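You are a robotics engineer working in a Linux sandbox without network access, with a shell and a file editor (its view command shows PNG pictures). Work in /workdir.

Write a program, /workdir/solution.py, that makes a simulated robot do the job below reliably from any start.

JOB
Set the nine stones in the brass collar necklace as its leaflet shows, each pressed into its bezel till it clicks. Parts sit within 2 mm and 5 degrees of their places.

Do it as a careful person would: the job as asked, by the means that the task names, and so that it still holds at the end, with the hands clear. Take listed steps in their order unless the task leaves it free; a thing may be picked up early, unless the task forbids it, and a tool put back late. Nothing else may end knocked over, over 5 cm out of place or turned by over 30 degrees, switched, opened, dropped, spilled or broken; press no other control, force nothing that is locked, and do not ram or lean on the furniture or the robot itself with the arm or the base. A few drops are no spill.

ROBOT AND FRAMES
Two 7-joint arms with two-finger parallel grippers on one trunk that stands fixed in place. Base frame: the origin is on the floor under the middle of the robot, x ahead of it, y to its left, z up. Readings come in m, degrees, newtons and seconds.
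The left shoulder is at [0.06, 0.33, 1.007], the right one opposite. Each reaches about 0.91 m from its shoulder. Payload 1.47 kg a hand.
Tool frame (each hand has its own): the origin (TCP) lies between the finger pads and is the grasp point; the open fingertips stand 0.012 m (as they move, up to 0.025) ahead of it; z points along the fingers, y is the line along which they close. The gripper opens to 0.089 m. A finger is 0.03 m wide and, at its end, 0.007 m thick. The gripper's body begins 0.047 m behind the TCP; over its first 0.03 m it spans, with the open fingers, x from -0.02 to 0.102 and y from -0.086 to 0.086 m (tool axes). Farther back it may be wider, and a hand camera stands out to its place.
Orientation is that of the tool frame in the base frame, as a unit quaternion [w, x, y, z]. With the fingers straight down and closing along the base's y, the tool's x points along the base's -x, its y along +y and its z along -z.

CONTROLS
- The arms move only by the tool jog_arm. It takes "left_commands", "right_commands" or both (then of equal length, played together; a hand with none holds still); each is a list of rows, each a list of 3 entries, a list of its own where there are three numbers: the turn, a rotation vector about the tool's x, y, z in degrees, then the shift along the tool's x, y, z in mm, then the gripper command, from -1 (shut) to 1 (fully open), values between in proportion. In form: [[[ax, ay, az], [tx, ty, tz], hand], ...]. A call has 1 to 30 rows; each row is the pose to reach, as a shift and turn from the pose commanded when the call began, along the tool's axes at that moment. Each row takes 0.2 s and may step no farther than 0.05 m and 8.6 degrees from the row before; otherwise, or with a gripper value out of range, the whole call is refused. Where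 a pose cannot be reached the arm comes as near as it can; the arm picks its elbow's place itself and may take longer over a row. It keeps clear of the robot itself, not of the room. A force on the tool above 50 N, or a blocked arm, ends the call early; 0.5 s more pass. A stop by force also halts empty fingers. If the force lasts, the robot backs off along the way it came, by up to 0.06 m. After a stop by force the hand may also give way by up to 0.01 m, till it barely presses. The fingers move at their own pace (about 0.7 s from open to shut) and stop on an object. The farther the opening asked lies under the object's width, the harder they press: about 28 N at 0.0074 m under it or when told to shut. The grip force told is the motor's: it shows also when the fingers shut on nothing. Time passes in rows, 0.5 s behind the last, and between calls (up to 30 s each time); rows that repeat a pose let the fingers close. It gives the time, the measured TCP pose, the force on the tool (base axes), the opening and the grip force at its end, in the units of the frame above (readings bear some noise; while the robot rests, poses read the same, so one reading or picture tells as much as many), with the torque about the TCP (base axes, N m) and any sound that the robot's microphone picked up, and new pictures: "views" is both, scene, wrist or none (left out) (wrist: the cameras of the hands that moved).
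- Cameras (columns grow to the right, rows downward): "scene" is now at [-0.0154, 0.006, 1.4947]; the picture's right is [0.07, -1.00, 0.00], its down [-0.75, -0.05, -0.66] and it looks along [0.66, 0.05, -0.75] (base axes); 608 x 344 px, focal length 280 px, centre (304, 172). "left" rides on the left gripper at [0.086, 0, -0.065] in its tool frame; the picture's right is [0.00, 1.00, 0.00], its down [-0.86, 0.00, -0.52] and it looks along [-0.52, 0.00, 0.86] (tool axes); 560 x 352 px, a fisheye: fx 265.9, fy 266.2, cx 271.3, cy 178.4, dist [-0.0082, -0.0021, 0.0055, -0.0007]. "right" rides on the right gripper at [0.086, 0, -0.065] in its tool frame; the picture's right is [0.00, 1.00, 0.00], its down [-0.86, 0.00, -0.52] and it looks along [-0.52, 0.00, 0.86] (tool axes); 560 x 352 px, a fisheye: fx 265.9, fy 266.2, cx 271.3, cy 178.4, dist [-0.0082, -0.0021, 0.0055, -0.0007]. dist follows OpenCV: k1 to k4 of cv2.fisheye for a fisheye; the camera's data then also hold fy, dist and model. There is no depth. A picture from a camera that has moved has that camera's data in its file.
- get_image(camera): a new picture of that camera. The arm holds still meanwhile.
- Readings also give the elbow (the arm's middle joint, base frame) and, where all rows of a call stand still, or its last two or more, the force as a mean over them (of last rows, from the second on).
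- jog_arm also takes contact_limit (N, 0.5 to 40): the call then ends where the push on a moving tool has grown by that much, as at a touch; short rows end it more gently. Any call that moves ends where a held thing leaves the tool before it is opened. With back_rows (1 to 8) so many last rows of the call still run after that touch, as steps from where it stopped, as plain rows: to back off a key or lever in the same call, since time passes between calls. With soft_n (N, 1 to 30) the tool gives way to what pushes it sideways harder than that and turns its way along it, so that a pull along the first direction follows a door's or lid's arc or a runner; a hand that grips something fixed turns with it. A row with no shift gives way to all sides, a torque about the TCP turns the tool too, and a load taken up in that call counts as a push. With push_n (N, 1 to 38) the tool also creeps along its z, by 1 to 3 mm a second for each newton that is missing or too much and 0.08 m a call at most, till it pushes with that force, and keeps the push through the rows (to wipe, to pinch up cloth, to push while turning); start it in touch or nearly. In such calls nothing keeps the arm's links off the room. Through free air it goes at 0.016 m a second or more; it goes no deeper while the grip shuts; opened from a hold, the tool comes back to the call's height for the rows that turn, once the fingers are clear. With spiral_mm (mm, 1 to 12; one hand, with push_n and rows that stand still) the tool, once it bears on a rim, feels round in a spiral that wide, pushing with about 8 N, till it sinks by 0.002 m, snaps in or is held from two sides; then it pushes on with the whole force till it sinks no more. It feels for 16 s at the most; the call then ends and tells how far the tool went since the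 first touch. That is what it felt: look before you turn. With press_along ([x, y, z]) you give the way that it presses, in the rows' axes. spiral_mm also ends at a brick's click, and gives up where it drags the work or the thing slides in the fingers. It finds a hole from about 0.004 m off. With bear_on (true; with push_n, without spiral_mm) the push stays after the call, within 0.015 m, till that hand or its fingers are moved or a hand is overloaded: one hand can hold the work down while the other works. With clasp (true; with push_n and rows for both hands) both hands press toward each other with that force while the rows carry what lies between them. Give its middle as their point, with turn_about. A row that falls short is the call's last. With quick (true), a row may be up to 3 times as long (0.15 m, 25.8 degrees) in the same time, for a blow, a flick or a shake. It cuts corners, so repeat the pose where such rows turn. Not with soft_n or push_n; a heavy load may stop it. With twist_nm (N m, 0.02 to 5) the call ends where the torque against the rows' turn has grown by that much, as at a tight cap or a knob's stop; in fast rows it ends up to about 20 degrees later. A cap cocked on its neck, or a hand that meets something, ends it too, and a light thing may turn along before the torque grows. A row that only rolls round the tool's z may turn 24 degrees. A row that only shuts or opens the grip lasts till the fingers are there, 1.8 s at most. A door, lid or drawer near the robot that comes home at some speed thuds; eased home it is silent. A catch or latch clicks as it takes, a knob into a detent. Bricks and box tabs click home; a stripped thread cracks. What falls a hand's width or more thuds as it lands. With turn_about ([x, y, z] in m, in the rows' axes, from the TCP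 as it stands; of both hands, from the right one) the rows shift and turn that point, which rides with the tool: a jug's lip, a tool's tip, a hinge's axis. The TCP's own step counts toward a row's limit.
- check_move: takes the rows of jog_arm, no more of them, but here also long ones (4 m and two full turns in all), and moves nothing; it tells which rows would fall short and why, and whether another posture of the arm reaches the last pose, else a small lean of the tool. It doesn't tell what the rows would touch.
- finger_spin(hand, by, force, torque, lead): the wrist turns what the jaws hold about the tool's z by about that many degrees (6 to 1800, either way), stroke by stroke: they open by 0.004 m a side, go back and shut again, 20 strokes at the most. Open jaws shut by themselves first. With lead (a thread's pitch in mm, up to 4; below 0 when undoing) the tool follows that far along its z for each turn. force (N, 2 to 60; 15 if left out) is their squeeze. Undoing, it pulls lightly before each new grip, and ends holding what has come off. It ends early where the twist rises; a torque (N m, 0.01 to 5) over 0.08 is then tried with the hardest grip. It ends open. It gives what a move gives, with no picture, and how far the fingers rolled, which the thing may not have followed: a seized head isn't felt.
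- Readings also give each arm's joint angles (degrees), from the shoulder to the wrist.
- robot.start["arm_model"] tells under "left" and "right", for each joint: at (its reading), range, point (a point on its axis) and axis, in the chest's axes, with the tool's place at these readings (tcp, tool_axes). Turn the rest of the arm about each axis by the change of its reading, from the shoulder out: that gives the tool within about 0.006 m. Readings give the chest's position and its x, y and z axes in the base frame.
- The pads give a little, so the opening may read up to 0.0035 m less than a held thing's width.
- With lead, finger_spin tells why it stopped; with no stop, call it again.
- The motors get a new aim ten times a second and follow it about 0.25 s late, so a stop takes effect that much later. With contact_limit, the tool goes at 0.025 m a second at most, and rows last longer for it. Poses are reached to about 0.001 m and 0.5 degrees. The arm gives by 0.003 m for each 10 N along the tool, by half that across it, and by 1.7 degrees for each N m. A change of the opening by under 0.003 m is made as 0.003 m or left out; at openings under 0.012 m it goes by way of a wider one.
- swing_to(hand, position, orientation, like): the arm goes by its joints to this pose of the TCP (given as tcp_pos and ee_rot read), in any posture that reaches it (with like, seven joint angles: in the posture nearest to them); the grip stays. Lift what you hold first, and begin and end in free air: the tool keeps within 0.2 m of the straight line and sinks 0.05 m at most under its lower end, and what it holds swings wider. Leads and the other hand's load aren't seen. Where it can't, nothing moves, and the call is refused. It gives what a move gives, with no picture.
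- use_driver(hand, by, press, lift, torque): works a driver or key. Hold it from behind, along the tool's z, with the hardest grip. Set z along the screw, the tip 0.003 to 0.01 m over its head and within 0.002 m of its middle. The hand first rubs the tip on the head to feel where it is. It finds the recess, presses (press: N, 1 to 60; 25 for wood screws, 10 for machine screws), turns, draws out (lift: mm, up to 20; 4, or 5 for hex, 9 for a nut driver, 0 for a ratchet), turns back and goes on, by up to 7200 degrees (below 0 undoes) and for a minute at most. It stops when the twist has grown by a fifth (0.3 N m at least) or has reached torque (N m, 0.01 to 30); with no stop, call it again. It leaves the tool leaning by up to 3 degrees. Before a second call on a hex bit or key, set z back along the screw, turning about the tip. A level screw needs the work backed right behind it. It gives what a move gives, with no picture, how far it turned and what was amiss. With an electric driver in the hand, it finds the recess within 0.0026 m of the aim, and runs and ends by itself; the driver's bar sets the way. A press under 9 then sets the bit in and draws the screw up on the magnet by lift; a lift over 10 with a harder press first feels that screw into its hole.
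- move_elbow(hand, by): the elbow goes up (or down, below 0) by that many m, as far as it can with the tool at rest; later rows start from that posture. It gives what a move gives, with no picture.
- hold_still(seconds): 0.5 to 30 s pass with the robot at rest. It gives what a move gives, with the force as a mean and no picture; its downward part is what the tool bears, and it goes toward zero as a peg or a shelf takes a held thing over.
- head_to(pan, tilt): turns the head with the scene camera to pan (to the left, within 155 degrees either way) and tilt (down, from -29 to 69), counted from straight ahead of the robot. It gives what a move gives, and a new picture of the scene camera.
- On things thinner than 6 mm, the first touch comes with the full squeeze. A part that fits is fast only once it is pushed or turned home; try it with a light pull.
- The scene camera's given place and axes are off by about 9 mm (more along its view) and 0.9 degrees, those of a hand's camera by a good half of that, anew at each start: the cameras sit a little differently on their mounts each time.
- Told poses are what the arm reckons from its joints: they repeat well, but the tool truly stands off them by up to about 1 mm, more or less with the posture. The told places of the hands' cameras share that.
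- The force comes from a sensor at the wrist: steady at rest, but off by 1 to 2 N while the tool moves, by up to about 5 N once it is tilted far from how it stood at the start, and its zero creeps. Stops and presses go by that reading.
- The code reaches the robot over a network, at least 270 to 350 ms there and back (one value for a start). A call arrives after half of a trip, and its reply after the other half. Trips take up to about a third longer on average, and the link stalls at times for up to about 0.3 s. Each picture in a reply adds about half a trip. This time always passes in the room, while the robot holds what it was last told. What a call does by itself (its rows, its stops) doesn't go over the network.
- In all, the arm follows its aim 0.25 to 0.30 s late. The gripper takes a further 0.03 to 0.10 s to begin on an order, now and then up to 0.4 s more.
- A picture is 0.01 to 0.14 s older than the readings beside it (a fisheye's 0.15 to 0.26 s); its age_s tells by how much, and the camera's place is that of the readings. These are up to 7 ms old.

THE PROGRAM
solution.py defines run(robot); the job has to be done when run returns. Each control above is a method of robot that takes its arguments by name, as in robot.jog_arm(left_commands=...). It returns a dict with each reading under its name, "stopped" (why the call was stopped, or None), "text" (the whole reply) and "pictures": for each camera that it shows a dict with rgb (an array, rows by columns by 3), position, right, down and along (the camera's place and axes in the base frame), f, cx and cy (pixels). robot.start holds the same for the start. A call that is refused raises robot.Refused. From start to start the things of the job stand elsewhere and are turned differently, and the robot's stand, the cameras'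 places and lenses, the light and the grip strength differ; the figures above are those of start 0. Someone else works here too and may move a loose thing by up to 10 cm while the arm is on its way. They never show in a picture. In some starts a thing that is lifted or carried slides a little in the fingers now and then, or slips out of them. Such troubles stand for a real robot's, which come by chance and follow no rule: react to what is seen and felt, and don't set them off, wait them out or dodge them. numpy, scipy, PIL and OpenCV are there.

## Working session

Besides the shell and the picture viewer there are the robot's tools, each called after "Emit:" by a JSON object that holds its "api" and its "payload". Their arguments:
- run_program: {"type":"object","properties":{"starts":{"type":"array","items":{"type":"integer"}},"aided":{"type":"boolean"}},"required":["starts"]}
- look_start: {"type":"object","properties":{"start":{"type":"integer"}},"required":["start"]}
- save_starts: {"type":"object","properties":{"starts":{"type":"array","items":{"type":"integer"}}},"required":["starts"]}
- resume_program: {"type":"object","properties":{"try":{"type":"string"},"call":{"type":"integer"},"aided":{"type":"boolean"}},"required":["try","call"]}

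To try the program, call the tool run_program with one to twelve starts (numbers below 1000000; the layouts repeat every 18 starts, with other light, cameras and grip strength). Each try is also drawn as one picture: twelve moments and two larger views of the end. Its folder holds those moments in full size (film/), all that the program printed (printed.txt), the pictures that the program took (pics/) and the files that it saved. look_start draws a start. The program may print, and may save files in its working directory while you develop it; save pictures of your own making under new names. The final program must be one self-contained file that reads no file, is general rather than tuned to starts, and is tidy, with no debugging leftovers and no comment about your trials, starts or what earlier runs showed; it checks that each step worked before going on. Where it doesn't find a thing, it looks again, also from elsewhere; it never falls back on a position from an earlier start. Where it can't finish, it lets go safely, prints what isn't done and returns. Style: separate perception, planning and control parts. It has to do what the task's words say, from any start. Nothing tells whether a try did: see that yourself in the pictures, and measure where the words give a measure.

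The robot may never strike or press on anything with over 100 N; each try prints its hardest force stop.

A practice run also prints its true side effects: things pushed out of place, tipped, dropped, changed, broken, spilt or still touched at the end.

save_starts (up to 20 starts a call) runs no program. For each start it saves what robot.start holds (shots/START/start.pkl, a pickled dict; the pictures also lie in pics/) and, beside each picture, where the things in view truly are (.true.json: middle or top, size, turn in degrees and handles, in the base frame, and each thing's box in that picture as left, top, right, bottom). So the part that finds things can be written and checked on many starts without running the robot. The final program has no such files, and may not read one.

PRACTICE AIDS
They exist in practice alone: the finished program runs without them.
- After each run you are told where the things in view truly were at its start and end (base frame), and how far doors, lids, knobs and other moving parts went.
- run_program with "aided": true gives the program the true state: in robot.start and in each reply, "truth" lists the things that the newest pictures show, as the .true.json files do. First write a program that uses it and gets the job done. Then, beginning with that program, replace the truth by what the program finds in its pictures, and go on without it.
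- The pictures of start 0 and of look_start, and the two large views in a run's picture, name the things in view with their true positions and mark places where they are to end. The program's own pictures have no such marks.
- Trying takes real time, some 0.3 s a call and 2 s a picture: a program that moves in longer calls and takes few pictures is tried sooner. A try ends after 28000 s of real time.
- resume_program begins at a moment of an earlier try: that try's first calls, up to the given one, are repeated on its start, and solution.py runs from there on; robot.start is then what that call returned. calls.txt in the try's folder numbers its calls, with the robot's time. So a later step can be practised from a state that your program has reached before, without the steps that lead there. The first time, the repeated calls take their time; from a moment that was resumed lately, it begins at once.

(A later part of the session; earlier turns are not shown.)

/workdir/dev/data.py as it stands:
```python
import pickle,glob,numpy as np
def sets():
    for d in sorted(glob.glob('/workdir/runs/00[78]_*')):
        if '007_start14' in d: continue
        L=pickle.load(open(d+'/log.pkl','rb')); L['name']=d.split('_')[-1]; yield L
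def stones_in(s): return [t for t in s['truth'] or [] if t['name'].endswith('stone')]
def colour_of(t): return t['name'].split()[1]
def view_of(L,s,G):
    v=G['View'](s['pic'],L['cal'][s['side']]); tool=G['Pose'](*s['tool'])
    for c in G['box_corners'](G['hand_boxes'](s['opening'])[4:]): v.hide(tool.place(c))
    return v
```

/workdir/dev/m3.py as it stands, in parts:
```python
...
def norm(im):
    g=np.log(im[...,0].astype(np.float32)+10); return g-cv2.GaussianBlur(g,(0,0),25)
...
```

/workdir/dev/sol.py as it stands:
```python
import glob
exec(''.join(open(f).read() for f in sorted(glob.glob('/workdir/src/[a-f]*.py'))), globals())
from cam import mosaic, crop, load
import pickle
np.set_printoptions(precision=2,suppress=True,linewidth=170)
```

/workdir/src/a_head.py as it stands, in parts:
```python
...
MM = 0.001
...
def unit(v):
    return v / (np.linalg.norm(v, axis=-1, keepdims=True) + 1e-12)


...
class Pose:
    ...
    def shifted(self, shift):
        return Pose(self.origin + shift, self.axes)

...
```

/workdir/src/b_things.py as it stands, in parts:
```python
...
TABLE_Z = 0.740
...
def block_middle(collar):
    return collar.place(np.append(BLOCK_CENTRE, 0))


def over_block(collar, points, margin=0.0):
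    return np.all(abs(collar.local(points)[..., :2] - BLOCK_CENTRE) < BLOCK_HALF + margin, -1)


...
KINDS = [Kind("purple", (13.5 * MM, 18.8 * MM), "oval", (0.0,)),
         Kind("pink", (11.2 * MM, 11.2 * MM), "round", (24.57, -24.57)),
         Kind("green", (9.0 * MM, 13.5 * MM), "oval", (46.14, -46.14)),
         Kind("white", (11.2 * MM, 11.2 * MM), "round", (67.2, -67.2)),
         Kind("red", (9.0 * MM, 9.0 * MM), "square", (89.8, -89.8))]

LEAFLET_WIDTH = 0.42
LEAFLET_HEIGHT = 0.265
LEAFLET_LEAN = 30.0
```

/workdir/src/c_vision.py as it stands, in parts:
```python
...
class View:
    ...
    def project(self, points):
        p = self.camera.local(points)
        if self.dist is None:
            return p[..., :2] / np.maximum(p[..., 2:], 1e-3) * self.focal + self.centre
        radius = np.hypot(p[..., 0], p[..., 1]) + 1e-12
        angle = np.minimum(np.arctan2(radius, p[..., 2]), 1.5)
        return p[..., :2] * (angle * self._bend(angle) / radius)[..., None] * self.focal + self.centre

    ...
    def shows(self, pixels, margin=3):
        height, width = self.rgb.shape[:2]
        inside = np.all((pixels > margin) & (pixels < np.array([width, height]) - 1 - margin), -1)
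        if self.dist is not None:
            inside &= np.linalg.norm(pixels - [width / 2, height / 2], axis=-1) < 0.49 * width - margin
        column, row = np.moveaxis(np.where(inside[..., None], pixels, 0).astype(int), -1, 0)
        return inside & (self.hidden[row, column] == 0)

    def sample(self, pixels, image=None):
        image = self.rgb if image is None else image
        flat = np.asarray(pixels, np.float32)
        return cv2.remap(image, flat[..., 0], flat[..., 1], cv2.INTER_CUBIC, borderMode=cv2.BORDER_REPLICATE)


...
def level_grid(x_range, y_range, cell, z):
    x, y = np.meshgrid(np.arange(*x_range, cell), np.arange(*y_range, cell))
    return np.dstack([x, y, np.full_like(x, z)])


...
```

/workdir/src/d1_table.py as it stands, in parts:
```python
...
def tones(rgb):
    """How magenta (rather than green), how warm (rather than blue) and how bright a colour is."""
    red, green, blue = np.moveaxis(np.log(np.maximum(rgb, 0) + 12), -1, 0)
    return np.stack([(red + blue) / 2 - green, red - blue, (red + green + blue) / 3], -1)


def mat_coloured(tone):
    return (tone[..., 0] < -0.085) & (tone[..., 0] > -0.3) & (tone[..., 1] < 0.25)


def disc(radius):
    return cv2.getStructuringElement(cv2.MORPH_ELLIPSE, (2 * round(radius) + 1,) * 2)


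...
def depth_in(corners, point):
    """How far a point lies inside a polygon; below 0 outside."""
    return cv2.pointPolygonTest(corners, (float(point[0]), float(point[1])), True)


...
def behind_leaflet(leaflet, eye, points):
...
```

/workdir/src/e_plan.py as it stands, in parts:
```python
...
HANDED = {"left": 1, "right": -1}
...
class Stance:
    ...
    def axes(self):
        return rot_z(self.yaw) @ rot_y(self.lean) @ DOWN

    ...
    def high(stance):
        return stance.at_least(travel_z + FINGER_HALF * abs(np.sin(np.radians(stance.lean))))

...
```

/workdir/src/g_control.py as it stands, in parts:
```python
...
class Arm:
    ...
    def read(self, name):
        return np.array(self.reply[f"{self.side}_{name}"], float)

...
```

View /workdir/dev/v/a.png

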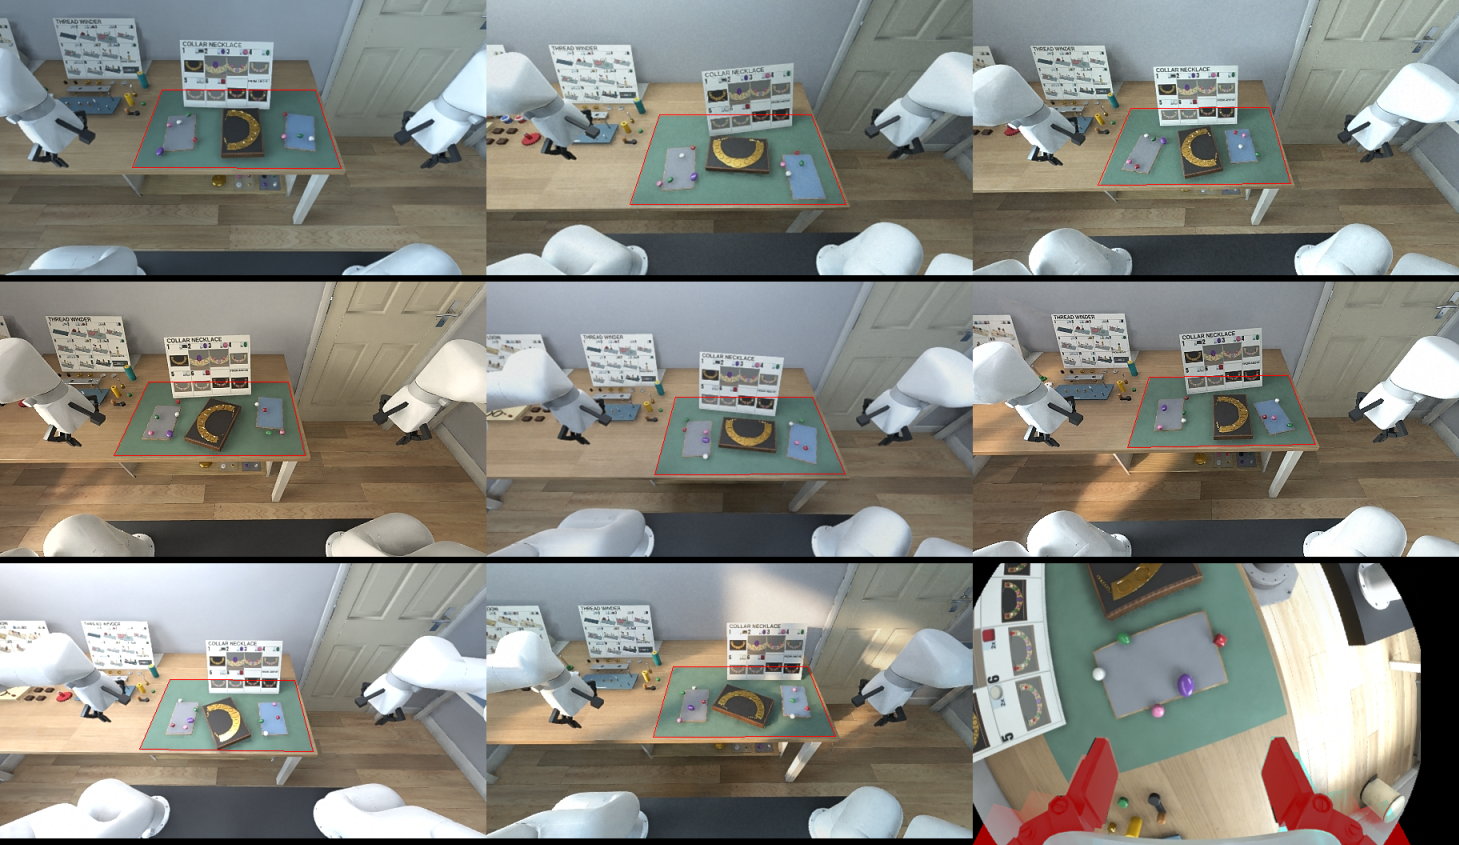

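```bash
cd /workdir && cat > src/d2_survey.py <<'EOF'
# ---------------------------------------------------------------------------- finding stones

SURVEY_CELL = 1.5 * MM
# The stones' tones, less those of the mat, and their areas (square mm); and how much these vary.
STONE_LOOKS = {"purple": (0.62, -0.17, 0.08, 850), "pink": (0.48, 0.31, 0.43, 420), "red": (0.62, 0.88, -0.12, 360)}
LOOK_SPREAD = np.array([0.15, 0.13, 0.15, 130])


@dataclass
class Sighting:
    kind: Kind
    place: np.ndarray
    strength: float


def stand_out(tone, shown):
    """How far a stone-sized patch stands out of its surroundings as magenta, as green and as white."""
    magenta, _, bright = np.moveaxis(tone, -1, 0)
    colourless = np.clip(1.6 - abs(magenta - 0.14) / 0.12, 0, 1) * np.clip(2.0 - abs(tone[..., 1] - 0.15) / 0.25, 0, 1)
    maps = []
    for measure, width in ((np.maximum(magenta, 0.14), 26 * MM), (np.maximum(-magenta, 0.0), 22 * MM), (bright, 18 * MM)):
        core = cv2.morphologyEx(np.where(shown, measure, -9).astype(np.float32), cv2.MORPH_OPEN, disc(4.5 * MM / SURVEY_CELL))
        ground = cv2.morphologyEx(np.where(shown, measure, 9).astype(np.float32), cv2.MORPH_OPEN, disc(width / SURVEY_CELL))
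        maps.append(np.clip(core - ground, 0, 1))
    return np.dstack([maps[0], 1.4 * maps[1], 0.9 * maps[2] * colourless])


def survey(views, low, high, collar, leaflet):
    """The stones that at least two of the views show between two corners of the table."""
    grid = level_grid((low[0], high[0]), (low[1], high[1]), SURVEY_CELL, TABLE_Z + 12 * MM)
    grid[over_block(collar, grid), 2] = collar.origin[2] + 8 * MM
    layers = []
    for view in views:
        pixels = view.project(grid)
        rays = unit(view.camera.origin - grid)
        shown = view.shows(pixels) & ~behind_leaflet(leaflet, view.camera.origin, grid) & (rays[..., 2] > 0.45)
        whole = tones(view.rgb[::4, ::4])
        mat = whole[mat_coloured(whole)]
        tone = tones(cv2.medianBlur(view.sample(pixels), 5)) - (np.median(mat, 0) if len(mat) > 50 else (-0.16, -0.16, 4.75))
        layer = np.dstack([stand_out(tone, shown), tone])
        layer[cv2.erode(shown.astype(np.uint8), disc(4)) == 0] = np.nan
        layers.append(layer)
    layers = np.sort(np.array(layers, np.float32), axis=0)
    count = np.isfinite(layers[..., :1]).sum(0)
    merged = np.take_along_axis(layers, np.maximum((count[None] - 1) // 2, 0), 0)[0]
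    merged = np.where(count >= 2, merged, 0)

    found = []
    for channel in range(3):
        response = cv2.GaussianBlur(merged[..., channel], (0, 0), 2)
        tops = (response == cv2.dilate(response, disc(16 * MM / SURVEY_CELL))) & (response > 0.07)
        for row, column in np.argwhere(tops):
            strength = response[row, column]
            near = np.linalg.norm(grid - grid[row, column], axis=-1) < 24 * MM
            labels, _ = ndimage.label(near & (response > 0.55 * strength))
            patch = labels == labels[row, column]
            look = np.append(np.median(merged[patch][:, 3:], 0), patch.sum() * (SURVEY_CELL / MM) ** 2)
            name = ("", "green", "white")[channel] or min(
                STONE_LOOKS, key=lambda name: np.sum(((look - STONE_LOOKS[name]) / LOOK_SPREAD) ** 2))
            found.append(Sighting(KIND[name], grid[patch].mean(0), strength)); found[-1].look = look
    kept = []
    for sighting in sorted(found, key=lambda s: -s.strength):
        if all(np.linalg.norm(sighting.place - other.place) > 15 * MM for other in kept):
            kept.append(sighting)
    return kept


EOF
python3 - <<'EOF'
s=open('/workdir/src/b_things.py').read()
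s=s.replace('''
LEAFLET_WIDTH =''','''KIND = {kind.name: kind for kind in KINDS}

LEAFLET_WIDTH =''',1)
open('/workdir/src/b_things.py','w').write(s)
EOF
cd dev && cat >> data.py <<'EOF'
def world_of(L,G):
    lt=[t for s in L['shots'] for t in (s['truth'] or []) if 'leaflet' in t['name']][0]
    lp=G['Pose'](np.array(lt['centre'][:2]+[0.74]),G['rot_z'](lt['yaw']+90)); lp=lp.shifted(lp.axes[:,0]*-0.095)
    v=view_of(L,[s for s in L['shots'] if s['tag']=='cal'][0],G)
    c=G['fit_collar'](v,G['search_collar'](v,.772),(14,8,4,2,2))[0]
    return c,lp,G['find_mat'](G['View'](L['scene']))
EOF
cat > p3.py <<'EOF'
from sol import *
from data import *
import time
rows={}
for L in sets():
    c,lp,mat=world_of(L,globals()); mid=block_middle(c)
    for side in HANDED:
        S=[s for s in L['shots'] if s['tag']=='over' and s['side']==side]
        vs=[view_of(L,s,globals()) for s in S]; sg=HANDED[side]
        lo=mat.min(0)-.06; hi=mat.max(0)+.06
        if sg>0: lo[1]=mid[1]-.05
        else: hi[1]=mid[1]+.05
        t0=time.time(); F=survey(vs,lo,hi,c,lp); dt=time.time()-t0
        T={tuple(t['centre']):t for s in S for t in stones_in(s) if (t['centre'][1]-mid[1])*sg>0}
        used=set()
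        for p,t in T.items():
            m=[i for i,f in enumerate(F) if np.linalg.norm(f.place-p)<.012]
            if not m: print('MISS',L['name'],side,t['name'],p); continue
            f=F[m[0]]; used.add(m[0]); rows.setdefault(colour_of(t),[]).append(np.r_[f.strength,f.look,np.linalg.norm(f.place-p)/MM])
            if f.kind.name!=colour_of(t): print('WRONG',L['name'],t['name'],f.kind.name,f.look)
        for i,f in enumerate(F):
            if i not in used: print('  false',L['name'],side,f.kind.name,round(f.strength,2),f.look,'in mat',round(depth_in(mat,f.place),2),'block',over_block(c,f.place))
print(dt)
for k,r in rows.items():
    r=np.array(r); print(k,len(r)); print(np.percentile(r,[0,10,50,90,100],axis=0).T)
EOF
python3 p3.py
```

```text
  false start0 left green 0.38 [ -0.32   0.01  -0.84 132.75] in mat -0.06 block False
  false start0 left white 0.25 [  0.15   0.07   0.06 207.  ] in mat 0.2 block False
  false start0 left white 0.19 [  0.13   0.34   0.44 285.75] in mat 0.0 block False
  false start0 left white 0.18 [ 0.12  0.11 -0.85 36.  ] in mat 0.16 block True
  false start0 left white 0.12 [  0.16   0.04   0.12 704.25] in mat 0.15 block False
  false start0 left white 0.11 [  0.13   0.33   0.4  499.5 ] in mat -0.02 block False
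  false start0 left white 0.1 [  0.12   0.39   0.34 697.5 ] in mat 0.0 block False
  false start0 left white 0.1 [  0.14   0.03  -0.13 267.75] in mat -0.02 block False
  false start0 left white 0.09 [  0.14   0.28   0.56 504.  ] in mat -0.04 block False
  false start0 left white 0.09 [  0.16   0.1    0.09 164.25] in mat 0.09 block False
  false start0 left white 0.09 [  0.14   0.14   0.1  112.5 ] in mat 0.08 block False
  false start0 left white 0.08 [  0.09   0.26  -0.49 166.5 ] in mat 0.17 block True
  false start0 left white 0.08 [  0.13   0.36   0.47 544.5 ] in mat -0.0 block False
  false start0 left white 0.08 [  0.12   0.41   0.31 308.25] in mat 0.01 block False
  false start0 left white 0.08 [  0.15   0.27  -0.62 384.75] in mat 0.16 block False
  false start0 left white 0.08 [  0.12   0.03   0.12 243.  ] in mat -0.06 block False
  false start0 left white 0.08 [  0.16   0.11   0.23 148.5 ] in mat 0.1 block False
  false start0 right white 0.18 [  0.14   0.04  -0.27 391.5 ] in mat -0.02 block False
  false start0 right white 0.14 [  0.13   0.17  -0.48 204.75] in mat 0.16 block True
  false start0 right white 0.14 [  0.12   0.14   0.25 119.25] in mat 0.11 block False
  false start0 right white 0.14 [  0.12   0.04   0.24 105.75] in mat 0.09 block False
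  false start0 right white 0.13 [  0.12   0.4    0.37 474.75] in mat 0.01 block False
  false start0 right white 0.12 [  0.12   0.39   0.39 348.75] in mat 0.01 block False
  false start0 right white 0.12 [  0.12   0.4    0.35 463.5 ] in mat 0.01 block False
  false start0 right white 0.11 [  0.07   0.09  -0.4  256.5 ] in mat 0.17 block True
  false start0 right white 0.1 [  0.14  -0.02   0.13 114.75] in mat 0.06 block False
  false start0 right white 0.09 [  0.11   0.46   0.17 506.25] in mat 0.0 block False
  false start0 right white 0.08 [  0.16   0.27  -0.44 405.  ] in mat 0.17 block True
  false start0 right white 0.08 [  0.12   0.46   0.15 560.25] in mat -0.0 block False
  false start0 right white 0.07 [ 0.16 -0.06  0.04 78.75] in mat 0.17 block False
  false start0 right white 0.07 [  0.16   0.12  -0.49 418.5 ] in mat 0.22 block True
  false start11 left white 0.45 [  0.04   0.42   0.5  119.25] in mat 0.24 block True
  false start11 left green 0.38 [ -0.28   0.05  -0.58 173.25] in mat -0.06 block False
  false start11 left white 0.22 [  0.15   0.04   0.14 909.  ] in mat 0.06 block False
  false start11 left white 0.21 [  0.15   0.04   0.09 679.5 ] in mat 0.08 block False
  false start11 left white 0.11 [  0.15   0.05   0.1  254.25] in mat 0.07 block False
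  false start11 left white 0.09 [  0.16   0.05   0.25 958.5 ] in mat 0.18 block False
  false start11 left white 0.08 [  0.11   0.37   0.15 690.75] in mat -0.04 block False
  false start11 left white 0.08 [ 0.12  0.19  0.24 87.75] in mat 0.1 block False
  false start11 left white 0.07 [ 0.14  0.17  0.11 92.25] in mat 0.22 block False
  false start11 left green 0.07 [ -0.05   0.91   0.05 751.5 ] in mat 0.2 block True
  false start11 right white 0.72 [  0.13   0.27   0.72 744.75] in mat 0.25 block True
  false start11 right white 0.13 [  0.1    0.13   0.21 103.5 ] in mat 0.21 block False
  false start11 right white 0.12 [  0.12   0.03   0.22 103.5 ] in mat 0.01 block False
  false start11 right white 0.12 [  0.12   0.37   0.19 434.25] in mat -0.01 block False
  false start11 right white 0.12 [ 0.1  -0.05  0.09 85.5 ] in mat 0.01 block False
  false start11 right white 0.1 [  0.14  -0.03   0.02 105.75] in mat 0.1 block False
  false start11 right white 0.1 [  0.11   0.39   0.06 544.5 ] in mat -0.01 block False
  false start11 right white 0.09 [  0.12   0.47  -0.12 544.5 ] in mat 0.02 block False
  false start11 right white 0.09 [  0.11   0.39   0.05 821.25] in mat -0.03 block False
  false start11 right white 0.08 [  0.11   0.46   0.09 486.  ] in mat 0.02 block False
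  false start11 right white 0.07 [  0.11   0.45   0.06 506.25] in mat 0.02 block False
  false start11 right white 0.07 [  0.11   0.39   0.03 373.5 ] in mat -0.06 block False
  false start12 left green 0.39 [ -0.3   -0.04  -0.31 306.  ] in mat -0.04 block False
  false start12 left white 0.38 [  0.15   0.07  -0.49 110.25] in mat -0.06 block False
  false start12 left white 0.18 [   0.17    0.04    0.18 1093.5 ] in mat 0.1 block False
  false start12 left white 0.14 [  0.13   0.33   0.3  357.75] in mat 0.01 block False
  false start12 left white 0.13 [  0.16   0.04   0.18 571.5 ] in mat 0.08 block False
  false start12 left white 0.13 [  0.13   0.34   0.38 542.25] in mat -0.0 block False
  false start12 left white 0.13 [  0.13   0.33   0.28 607.5 ] in mat -0.0 block False
  false start12 left white 0.11 [  0.13   0.36   0.35 477.  ] in mat 0.0 block False
  false start12 left white 0.11 [  0.16   0.12   0.16 333.  ] in mat 0.11 block False
  false start12 left white 0.1 [  0.04   0.11  -0.5  110.25] in mat 0.17 block True
  false start12 left white 0.09 [   0.16    0.03    0.22 1122.75] in mat 0.09 block False
  false start12 left white 0.09 [  0.16   0.06   0.04 173.25] in mat 0.19 block False
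  false start12 left white 0.08 [  0.16   0.06   0.02 337.5 ] in mat 0.23 block False
  false start12 left white 0.08 [  0.15   0.25   0.44 468.  ] in mat -0.04 block False
  false start12 left white 0.07 [  0.06   0.5   -0.33 207.  ] in mat 0.22 block True
  false start12 right white 0.16 [  0.16  -0.14   0.17 265.5 ] in mat 0.18 block False
  false start12 right white 0.16 [  0.02   0.06  -0.17 297.  ] in mat 0.19 block True
  false start12 right white 0.14 [  0.12   0.13   0.12 103.5 ] in mat 0.11 block False
  false start12 right white 0.14 [  0.04   0.12  -0.18 515.25] in mat 0.18 block True
  false start12 right white 0.14 [  0.12   0.01   0.22 110.25] in mat 0.12 block False
  false start12 right white 0.13 [  0.08   0.18  -0.23 540.  ] in mat 0.17 block True
  false start12 right white 0.12 [  0.11   0.14   0.16 105.75] in mat 0.18 block False
  false start12 right white 0.11 [  0.11   0.43   0.1  540.  ] in mat -0.01 block False
  false start12 right white 0.11 [  0.11   0.38   0.38 418.5 ] in mat 0.01 block False
  false start12 right white 0.11 [  0.14  -0.1    0.2  189.  ] in mat 0.14 block False
  false start12 right white 0.1 [  0.1    0.42   0.12 589.5 ] in mat -0.01 block False
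  false start12 right white 0.1 [  0.11   0.41   0.27 369.  ] in mat 0.01 block False
  false start12 right white 0.08 [  0.1    0.4    0.05 382.5 ] in mat -0.01 block False
  false start14 left green 0.35 [ -0.28  -0.05  -0.26 333.  ] in mat -0.03 block False
  false start14 left white 0.21 [  0.04   0.12  -0.41 481.5 ] in mat 0.18 block True
  false start14 left white 0.21 [  0.05   0.14  -0.39 405.  ] in mat 0.18 block True
  false start14 left white 0.18 [  0.15   0.04   0.21 461.25] in mat 0.13 block False
  false start14 left white 0.17 [  0.16   0.05   0.23 380.25] in mat 0.1 block False
  false start14 left white 0.17 [  0.01   0.04  -0.39 270.  ] in mat 0.19 block True
  false start14 left white 0.15 [  0.15   0.06  -0.49 135.  ] in mat -0.05 block False
  false start14 left white 0.13 [  0.13   0.32   0.55 441.  ] in mat -0.01 block False
  false start14 left white 0.12 [  0.16   0.06   0.26 405.  ] in mat 0.12 block False
  false start14 left white 0.11 [  0.13   0.31   0.51 783.  ] in mat -0.02 block False
  false start14 left white 0.11 [ 0.14  0.17  0.12 94.5 ] in mat 0.21 block False
  false start14 left white 0.1 [  0.16   0.06   0.26 486.  ] in mat 0.1 block False
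  false start14 left white 0.09 [  0.13   0.32   0.55 474.75] in mat -0.01 block False
  false start14 left white 0.08 [ 0.14  0.15  0.17 78.75] in mat 0.13 block False
  false start14 left white 0.08 [  0.12   0.4    0.45 409.5 ] in mat -0.01 block False
  false start14 left white 0.08 [  0.14   0.24   0.64 411.75] in mat -0.05 block False
  false start14 right white 0.26 [  0.04   0.09  -0.04 263.25] in mat 0.2 block True
  false start14 right white 0.21 [  0.03   0.07  -0.14 357.75] in mat 0.18 block True
  false start14 right white 0.19 [ 0.11  0.26 -0.08 69.75] in mat 0.16 block False
  false start14 right white 0.18 [ 0.12  0.03  0.16 87.75] in mat 0.08 block False
  false start14 right white 0.16 [  0.14   0.04  -0.5  184.5 ] in mat -0.02 block False
  false start14 right white 0.14 [  0.12   0.19   0.24 110.25] in mat 0.16 block False
  false start14 right white 0.13 [  0.11   0.11   0.22 114.75] in mat 0.14 block False
  false start14 right white 0.12 [  0.15  -0.2    0.23 254.25] in mat 0.18 block False
  false start14 right white 0.12 [  0.13  -0.05   0.15 108.  ] in mat 0.05 block False
  false start14 right white 0.11 [  0.12   0.39   0.38 432.  ] in mat 0.0 block False
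  false start14 right white 0.1 [  0.12   0.41   0.28 454.5 ] in mat 0.0 block False
  false start14 right white 0.1 [  0.12   0.39   0.4  308.25] in mat 0.0 block False
  false start14 right white 0.09 [  0.11   0.47   0.15 492.75] in mat -0.01 block False
  false start14 right white 0.08 [  0.11   0.47   0.13 540.  ] in mat -0.01 block False
  false start14 right white 0.08 [  0.12   0.2   -0.4  373.5 ] in mat 0.21 block True
  false start16 left white 0.17 [  0.16   0.06   0.18 364.5 ] in mat 0.2 block False
  false start16 left white 0.12 [  0.15   0.1    0.09 175.5 ] in mat 0.16 block False
  false start16 left white 0.12 [  0.16   0.06   0.21 249.75] in mat 0.21 block False
  false start16 left white 0.11 [  0.13   0.33   0.23 380.25] in mat 0.01 block False
  false start16 left white 0.09 [  0.13   0.18   0.21 108.  ] in mat 0.18 block False
  false start16 left white 0.09 [ 0.13  0.19  0.16 83.25] in mat 0.1 block False
  false start16 right white 0.72 [  0.09   0.35   0.66 452.25] in mat 0.23 block True
  false start16 right white 0.15 [  0.15  -0.16   0.31 240.75] in mat 0.18 block False
  false start16 right white 0.14 [  0.13   0.33   0.38 276.75] in mat 0.01 block False
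  false start16 right white 0.13 [  0.13   0.1    0.3  119.25] in mat 0.1 block False
  false start16 right white 0.11 [ 0.12  0.04  0.19 83.25] in mat 0.07 block False
  false start16 right white 0.11 [  0.14  -0.01   0.2  117.  ] in mat 0.07 block False
  false start16 right white 0.11 [  0.11   0.45   0.1  414.  ] in mat 0.01 block False
  false start16 right white 0.08 [  0.12   0.47   0.04 569.25] in mat 0.01 block False
  false start16 right white 0.08 [  0.11   0.45   0.09 668.25] in mat 0.01 block False
  false start17 left green 0.32 [ -0.26   0.02  -0.45 193.5 ] in mat -0.06 block False
  false start17 left white 0.22 [  0.13   0.3    0.47 454.5 ] in mat 0.0 block False
  false start17 left white 0.15 [  0.16   0.08   0.24 391.5 ] in mat 0.1 block False
  false start17 left white 0.15 [  0.16   0.06   0.17 506.25] in mat 0.1 block False
  false start17 left white 0.13 [  0.17   0.06   0.16 456.75] in mat 0.1 block False
  false start17 left white 0.13 [  0.03   0.1   -0.32 312.75] in mat 0.18 block True
  false start17 left white 0.12 [  0.11   0.41   0.27 517.5 ] in mat 0.0 block False
  false start17 left white 0.12 [  0.12   0.41   0.26 526.5 ] in mat 0.0 block False
  false start17 left white 0.11 [  0.08   0.26  -0.33 400.5 ] in mat 0.18 block True
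  false start17 left white 0.1 [  0.13   0.34  -0.07 319.5 ] in mat -0.03 block False
  false start17 left white 0.09 [  0.14   0.04  -0.23 288.  ] in mat -0.03 block False
  false start17 left white 0.09 [  0.01   0.03  -0.31 312.75] in mat 0.18 block True
  false start17 left white 0.09 [  0.11   0.42   0.23 481.5 ] in mat -0.0 block False
  false start17 left white 0.08 [  0.15   0.15   0.18 121.5 ] in mat 0.1 block False
  false start17 left white 0.08 [  0.11   0.43   0.22 528.75] in mat -0.0 block False
  false start17 left white 0.08 [  0.11   0.42   0.21 515.25] in mat 0.0 block False
  false start17 left white 0.08 [  0.11   0.42   0.22 515.25] in mat -0.0 block False
  false start17 left white 0.07 [  0.01   0.02  -0.16 990.  ] in mat 0.15 block False
  false start17 right white 0.65 [  0.06   0.47   0.76 409.5 ] in mat 0.22 block True
  false start17 right white 0.16 [  0.15   0.01   0.06 306.  ] in mat 0.15 block False
  false start17 right white 0.16 [  0.11   0.39   0.35 288.  ] in mat -0.0 block False
  false start17 right white 0.14 [  0.13   0.11   0.15 427.5 ] in mat -0.03 block False
  false start17 right white 0.14 [ 0.11  0.09  0.26 92.25] in mat 0.05 block False
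  false start17 right white 0.12 [  0.13  -0.07   0.14 319.5 ] in mat 0.08 block False
  false start17 right white 0.12 [  0.13   0.07  -0.24 247.5 ] in mat -0.04 block False
  false start17 right white 0.11 [  0.11   0.46   0.08 560.25] in mat -0.01 block False
  false start17 right white 0.1 [ 0.11  0.1   0.09 94.5 ] in mat 0.23 block False
  false start17 right white 0.1 [  0.11   0.4    0.29 364.5 ] in mat -0.01 block False
  false start17 right white 0.1 [  0.11   0.45   0.12 459.  ] in mat -0.01 block False
  false start17 right white 0.1 [  0.13  -0.14  -0.01 137.25] in mat 0.08 block False
  false start17 right white 0.09 [  0.08   0.21  -0.21 234.  ] in mat 0.18 block True
  false start17 right white 0.08 [  0.11   0.46   0.13 542.25] in mat -0.01 block False
  false start17 right white 0.08 [  0.11   0.4    0.27 357.75] in mat -0.02 block False
  false start17 right white 0.07 [  0.11   0.47   0.08 580.5 ] in mat -0.01 block False
  false start3 left white 0.21 [  0.16   0.05   0.11 733.5 ] in mat 0.1 block False
  false start3 left white 0.16 [  0.16   0.05   0.17 913.5 ] in mat 0.1 block False
  false start3 left white 0.15 [  0.03   0.12  -0.32 123.75] in mat 0.23 block True
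  false start3 left white 0.14 [  0.02   0.06  -0.2  108.  ] in mat 0.17 block True
  false start3 left white 0.11 [  0.13   0.28   0.23 409.5 ] in mat -0.02 block False
  false start3 left white 0.11 [ 0.13  0.19  0.06 83.25] in mat 0.23 block False
  false start3 left white 0.1 [  0.16   0.11   0.17 355.5 ] in mat 0.11 block False
  false start3 left white 0.09 [  0.12   0.32   0.23 409.5 ] in mat -0.01 block False
  false start3 left white 0.09 [  0.12   0.36   0.24 198.  ] in mat -0.07 block False
  false start3 left white 0.09 [  0.06   0.49  -0.19 132.75] in mat 0.21 block True
  false start3 left white 0.07 [  0.16   0.07   0.21 216.  ] in mat 0.2 block False
  false start3 right white 0.19 [  0.14  -0.19   0.2  362.25] in mat 0.12 block False
  false start3 right white 0.15 [  0.03   0.08   0.06 382.5 ] in mat 0.18 block True
  false start3 right white 0.15 [  0.01   0.03   0.08 526.5 ] in mat 0.19 block True
  false start3 right white 0.13 [  0.12   0.02   0.12 103.5 ] in mat 0.1 block False
  false start3 right white 0.12 [  0.14   0.16   0.72 207.  ] in mat 0.21 block True
  false start3 right white 0.11 [  0.14  -0.2    0.2  425.25] in mat 0.13 block False
  false start3 right white 0.11 [ 0.11  0.12  0.27 99.  ] in mat 0.19 block False
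  false start3 right white 0.1 [  0.11   0.44   0.08 382.5 ] in mat 0.0 block False
  false start3 right white 0.09 [  0.12   0.4    0.18 342.  ] in mat 0.0 block False
  false start3 right white 0.08 [  0.12   0.39   0.25 326.25] in mat 0.0 block False
  false start3 right white 0.08 [  0.11   0.44   0.08 585.  ] in mat 0.0 block False
  false start3 right white 0.08 [  0.12   0.46  -0.02 326.25] in mat 0.0 block False
  false start3 right white 0.08 [  0.11   0.4    0.12 816.75] in mat -0.01 block False
  false start3 right white 0.08 [  0.11   0.43   0.07 564.75] in mat 0.0 block False
  false start3 right white 0.07 [ 0.11  0.13  0.09 92.25] in mat 0.18 block False
  false start3 right white 0.07 [  0.11   0.4    0.1  812.25] in mat -0.03 block False
  false start3 right white 0.07 [  0.11   0.41   0.03 540.  ] in mat 0.0 block False
  false start3 right white 0.07 [  0.12   0.39   0.2  488.25] in mat 0.0 block False
  false start3 right green 0.07 [ -0.06   0.66   0.38 596.25] in mat 0.16 block True
  false start6 left green 0.41 [ -0.31  -0.02  -0.68 166.5 ] in mat -0.06 block False
  false start6 left white 0.23 [  0.12  -0.15  -0.69 213.75] in mat -0.02 block False
  false start6 left white 0.21 [  0.04  -0.02  -0.4  461.25] in mat 0.19 block True
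  false start6 left white 0.19 [  0.16   0.    -0.13 306.  ] in mat 0.2 block False
  false start6 left white 0.17 [  0.06   0.06  -0.43 326.25] in mat 0.17 block True
  false start6 left white 0.14 [  0.12   0.41   0.2  744.75] in mat -0.0 block False
  false start6 left white 0.13 [  0.16   0.08   0.17 182.25] in mat 0.09 block False
  false start6 left white 0.1 [  0.16   0.     0.11 454.5 ] in mat 0.11 block False
  false start6 left white 0.1 [  0.     0.02  -0.12 398.25] in mat 0.16 block False
  false start6 left white 0.09 [  0.12   0.41   0.1  299.25] in mat -0.03 block False
  false start6 left green 0.09 [  -0.07    0.75   -0.24 1098.  ] in mat 0.23 block True
  false start6 left white 0.09 [  0.11   0.42   0.07 306.  ] in mat -0.05 block False
  false start6 left white 0.09 [  0.11   0.42   0.13 544.5 ] in mat 0.0 block False
  false start6 left white 0.09 [  0.11   0.43   0.17 461.25] in mat 0.0 block False
  false start6 left white 0.08 [  0.16   0.     0.11 652.5 ] in mat 0.13 block False
  false start6 left white 0.08 [  0.1    0.41   0.14 515.25] in mat 0.0 block False
  false start6 left white 0.08 [  0.12   0.4    0.14 488.25] in mat 0.0 block False
  false start6 left white 0.08 [  0.11   0.41   0.15 652.5 ] in mat 0.0 block False
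  false start6 left white 0.08 [  0.16  -0.05   0.05 371.25] in mat 0.18 block False
  false start6 left green 0.08 [  -0.06    0.7     0.06 1127.25] in mat 0.19 block True
  false start6 left white 0.08 [  0.11   0.39   0.16 501.75] in mat 0.0 block False
  false start6 left white 0.08 [  0.12   0.39   0.16 470.25] in mat 0.0 block False
  false start6 left white 0.07 [  0.11   0.39   0.15 463.5 ] in mat 0.0 block False
  false start6 left white 0.07 [ 0.15  0.15  0.15 99.  ] in mat 0.09 block False
  false start6 left white 0.07 [  0.15   0.04   0.02 168.75] in mat 0.11 block False
  false start6 left white 0.07 [  0.11   0.41   0.16 675.  ] in mat 0.0 block False
  false start6 right white 0.23 [  0.14  -0.11   0.4  414.  ] in mat 0.05 block False
  false start6 right white 0.17 [  0.15  -0.09   0.38 150.75] in mat 0.09 block False
  false start6 right white 0.15 [  0.13   0.2    0.44 162.  ] in mat 0.12 block False
  false start6 right white 0.12 [ 0.11 -0.04 -0.02 94.5 ] in mat 0.07 block False
  false start6 right white 0.11 [  0.12   0.29   0.21 632.25] in mat -0.0 block False
  false start6 right white 0.1 [ 0.11  0.22  0.41 85.5 ] in mat 0.15 block False
  false start6 right white 0.09 [  0.08   0.32   0.44 288.  ] in mat -0.06 block False
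  false start6 right white 0.09 [  0.11   0.41  -0.05 335.25] in mat -0.02 block False
  false start6 right white 0.08 [  0.16   0.12  -0.29 510.75] in mat 0.22 block True
  false start6 right green 0.08 [  -0.06    0.8     0.3  1109.25] in mat 0.16 block True
  false start6 right green 0.08 [ -0.06   0.59  -0.01 931.5 ] in mat 0.23 block True
  false start6 right green 0.08 [  -0.06    0.82   -0.39 1057.5 ] in mat 0.12 block True
  false start6 right green 0.07 [ -0.06   0.59  -0.03 976.5 ] in mat 0.23 block True
  false start6 right green 0.07 [  -0.05    0.67    0.75 1228.5 ] in mat 0.2 block True
  false start6 right green 0.07 [  -0.06    0.57    0.73 1194.75] in mat 0.23 block True
  false start6 right white 0.07 [  0.15   0.21  -0.29 121.5 ] in mat 0.2 block True
  false start6 right white 0.07 [  0.11   0.17  -0.04 337.5 ] in mat -0.03 block False
  false start9 left green 0.41 [ -0.32  -0.05  -0.16 306.  ] in mat -0.04 block False
  false start9 left white 0.38 [  0.15   0.06  -0.43 153.  ] in mat -0.05 block False
  false start9 left white 0.18 [  0.16   0.08   0.18 166.5 ] in mat 0.22 block False
  false start9 left white 0.13 [  0.16   0.05   0.22 249.75] in mat 0.13 block False
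  false start9 left white 0.09 [ 0.13  0.18  0.17 83.25] in mat 0.13 block False
  false start9 left white 0.09 [  0.13   0.15   0.29 112.5 ] in mat 0.1 block False
  false start9 left white 0.08 [  0.15   0.17   0.69 360.  ] in mat -0.02 block False
  false start9 left white 0.08 [  0.16   0.09   0.17 166.5 ] in mat 0.09 block False
  false start9 left white 0.07 [   0.     -0.     -0.05 1030.5 ] in mat 0.15 block False
  false start9 left green 0.07 [ -0.05   0.96  -0.06 981.  ] in mat 0.19 block True
  false start9 left white 0.07 [  0.16   0.07   0.26 177.75] in mat 0.13 block False
  false start9 left white 0.07 [  0.14   0.21   0.71 499.5 ] in mat -0.02 block False
  false start9 right white 0.19 [  0.15   0.07  -0.22 191.25] in mat -0.03 block False
  false start9 right white 0.17 [  0.14   0.07   0.35 189.  ] in mat 0.08 block False
  false start9 right white 0.16 [  0.13   0.03   0.08 290.25] in mat 0.14 block False
  false start9 right white 0.12 [  0.12   0.04   0.27 101.25] in mat 0.08 block False
  false start9 right white 0.12 [ 0.13 -0.04  0.18 92.25] in mat 0.1 block False
  false start9 right white 0.11 [  0.11   0.39   0.34 459.  ] in mat -0.0 block False
  false start9 right white 0.11 [ 0.1   0.12  0.13 90.  ] in mat 0.22 block False
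  false start9 right white 0.08 [  0.12   0.48   0.09 497.25] in mat -0.01 block False
  false start9 right white 0.08 [  0.09   0.42   0.57 348.75] in mat -0.06 block False
  false start9 right white 0.08 [  0.1    0.43   0.56 216.  ] in mat -0.06 block False
  false start9 right green 0.08 [ -0.06   0.86   0.45 497.25] in mat 0.21 block True
  false start9 right green 0.07 [  -0.05    0.93    0.21 1057.5 ] in mat 0.17 block True
  false start9 right white 0.07 [  0.11   0.47   0.55 384.75] in mat -0.06 block False
  false start9 right white 0.07 [  0.13   0.05  -0.22 128.25] in mat -0.06 block False
0.5081772804260254
red 18
[[  0.33   0.34   0.43   0.49   0.59]
 [  0.5    0.51   0.58   0.63   0.73]
 [  0.7    0.72   0.78   0.91   1.06]
 [ -0.28  -0.24  -0.16  -0.11   0.05]
 [229.5  234.9  256.5  293.18 312.75]
 [  1.01   1.07   1.47   4.05   6.44]]
pink 18
[[  0.27   0.29   0.32   0.34   0.35]
 [  0.42   0.43   0.46   0.48   0.48]
 [  0.2    0.26   0.3    0.32   0.38]
 [  0.16   0.22   0.35   0.45   0.58]
 [276.75 308.48 336.38 397.12 405.  ]
 [  1.09   1.2    1.51   3.32   5.82]]
purple 9
[[  0.4    0.42   0.46   0.52   0.52]
 [  0.55   0.56   0.62   0.64   0.64]
 [ -0.23  -0.21  -0.17  -0.16  -0.15]
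 [ -0.08  -0.07  -0.     0.07   0.07]
 [481.5  492.3  598.5  639.9  643.5 ]
 [  1.18   1.2    2.65   3.8    4.49]]
green 18
[[  0.22   0.27   0.35   0.4    0.5 ]
 [ -0.37  -0.3   -0.27  -0.24  -0.21]
 [ -0.15  -0.13  -0.09  -0.06  -0.04]
 [ -0.29  -0.24  -0.14  -0.02   0.17]
 [198.   212.62 258.75 317.48 438.75]
 [  1.13   1.64   2.15   3.99   5.42]]
white 18
[[  0.36   0.47   0.56   0.72   0.85]
 [  0.13   0.13   0.14   0.14   0.15]
 [  0.04   0.1    0.11   0.14   0.17]
 [  0.48   0.53   0.63   0.74   0.92]
 [245.25 247.5  288.   320.18 333.  ]
 [  1.08   1.43   2.24   3.4    4.12]]
```

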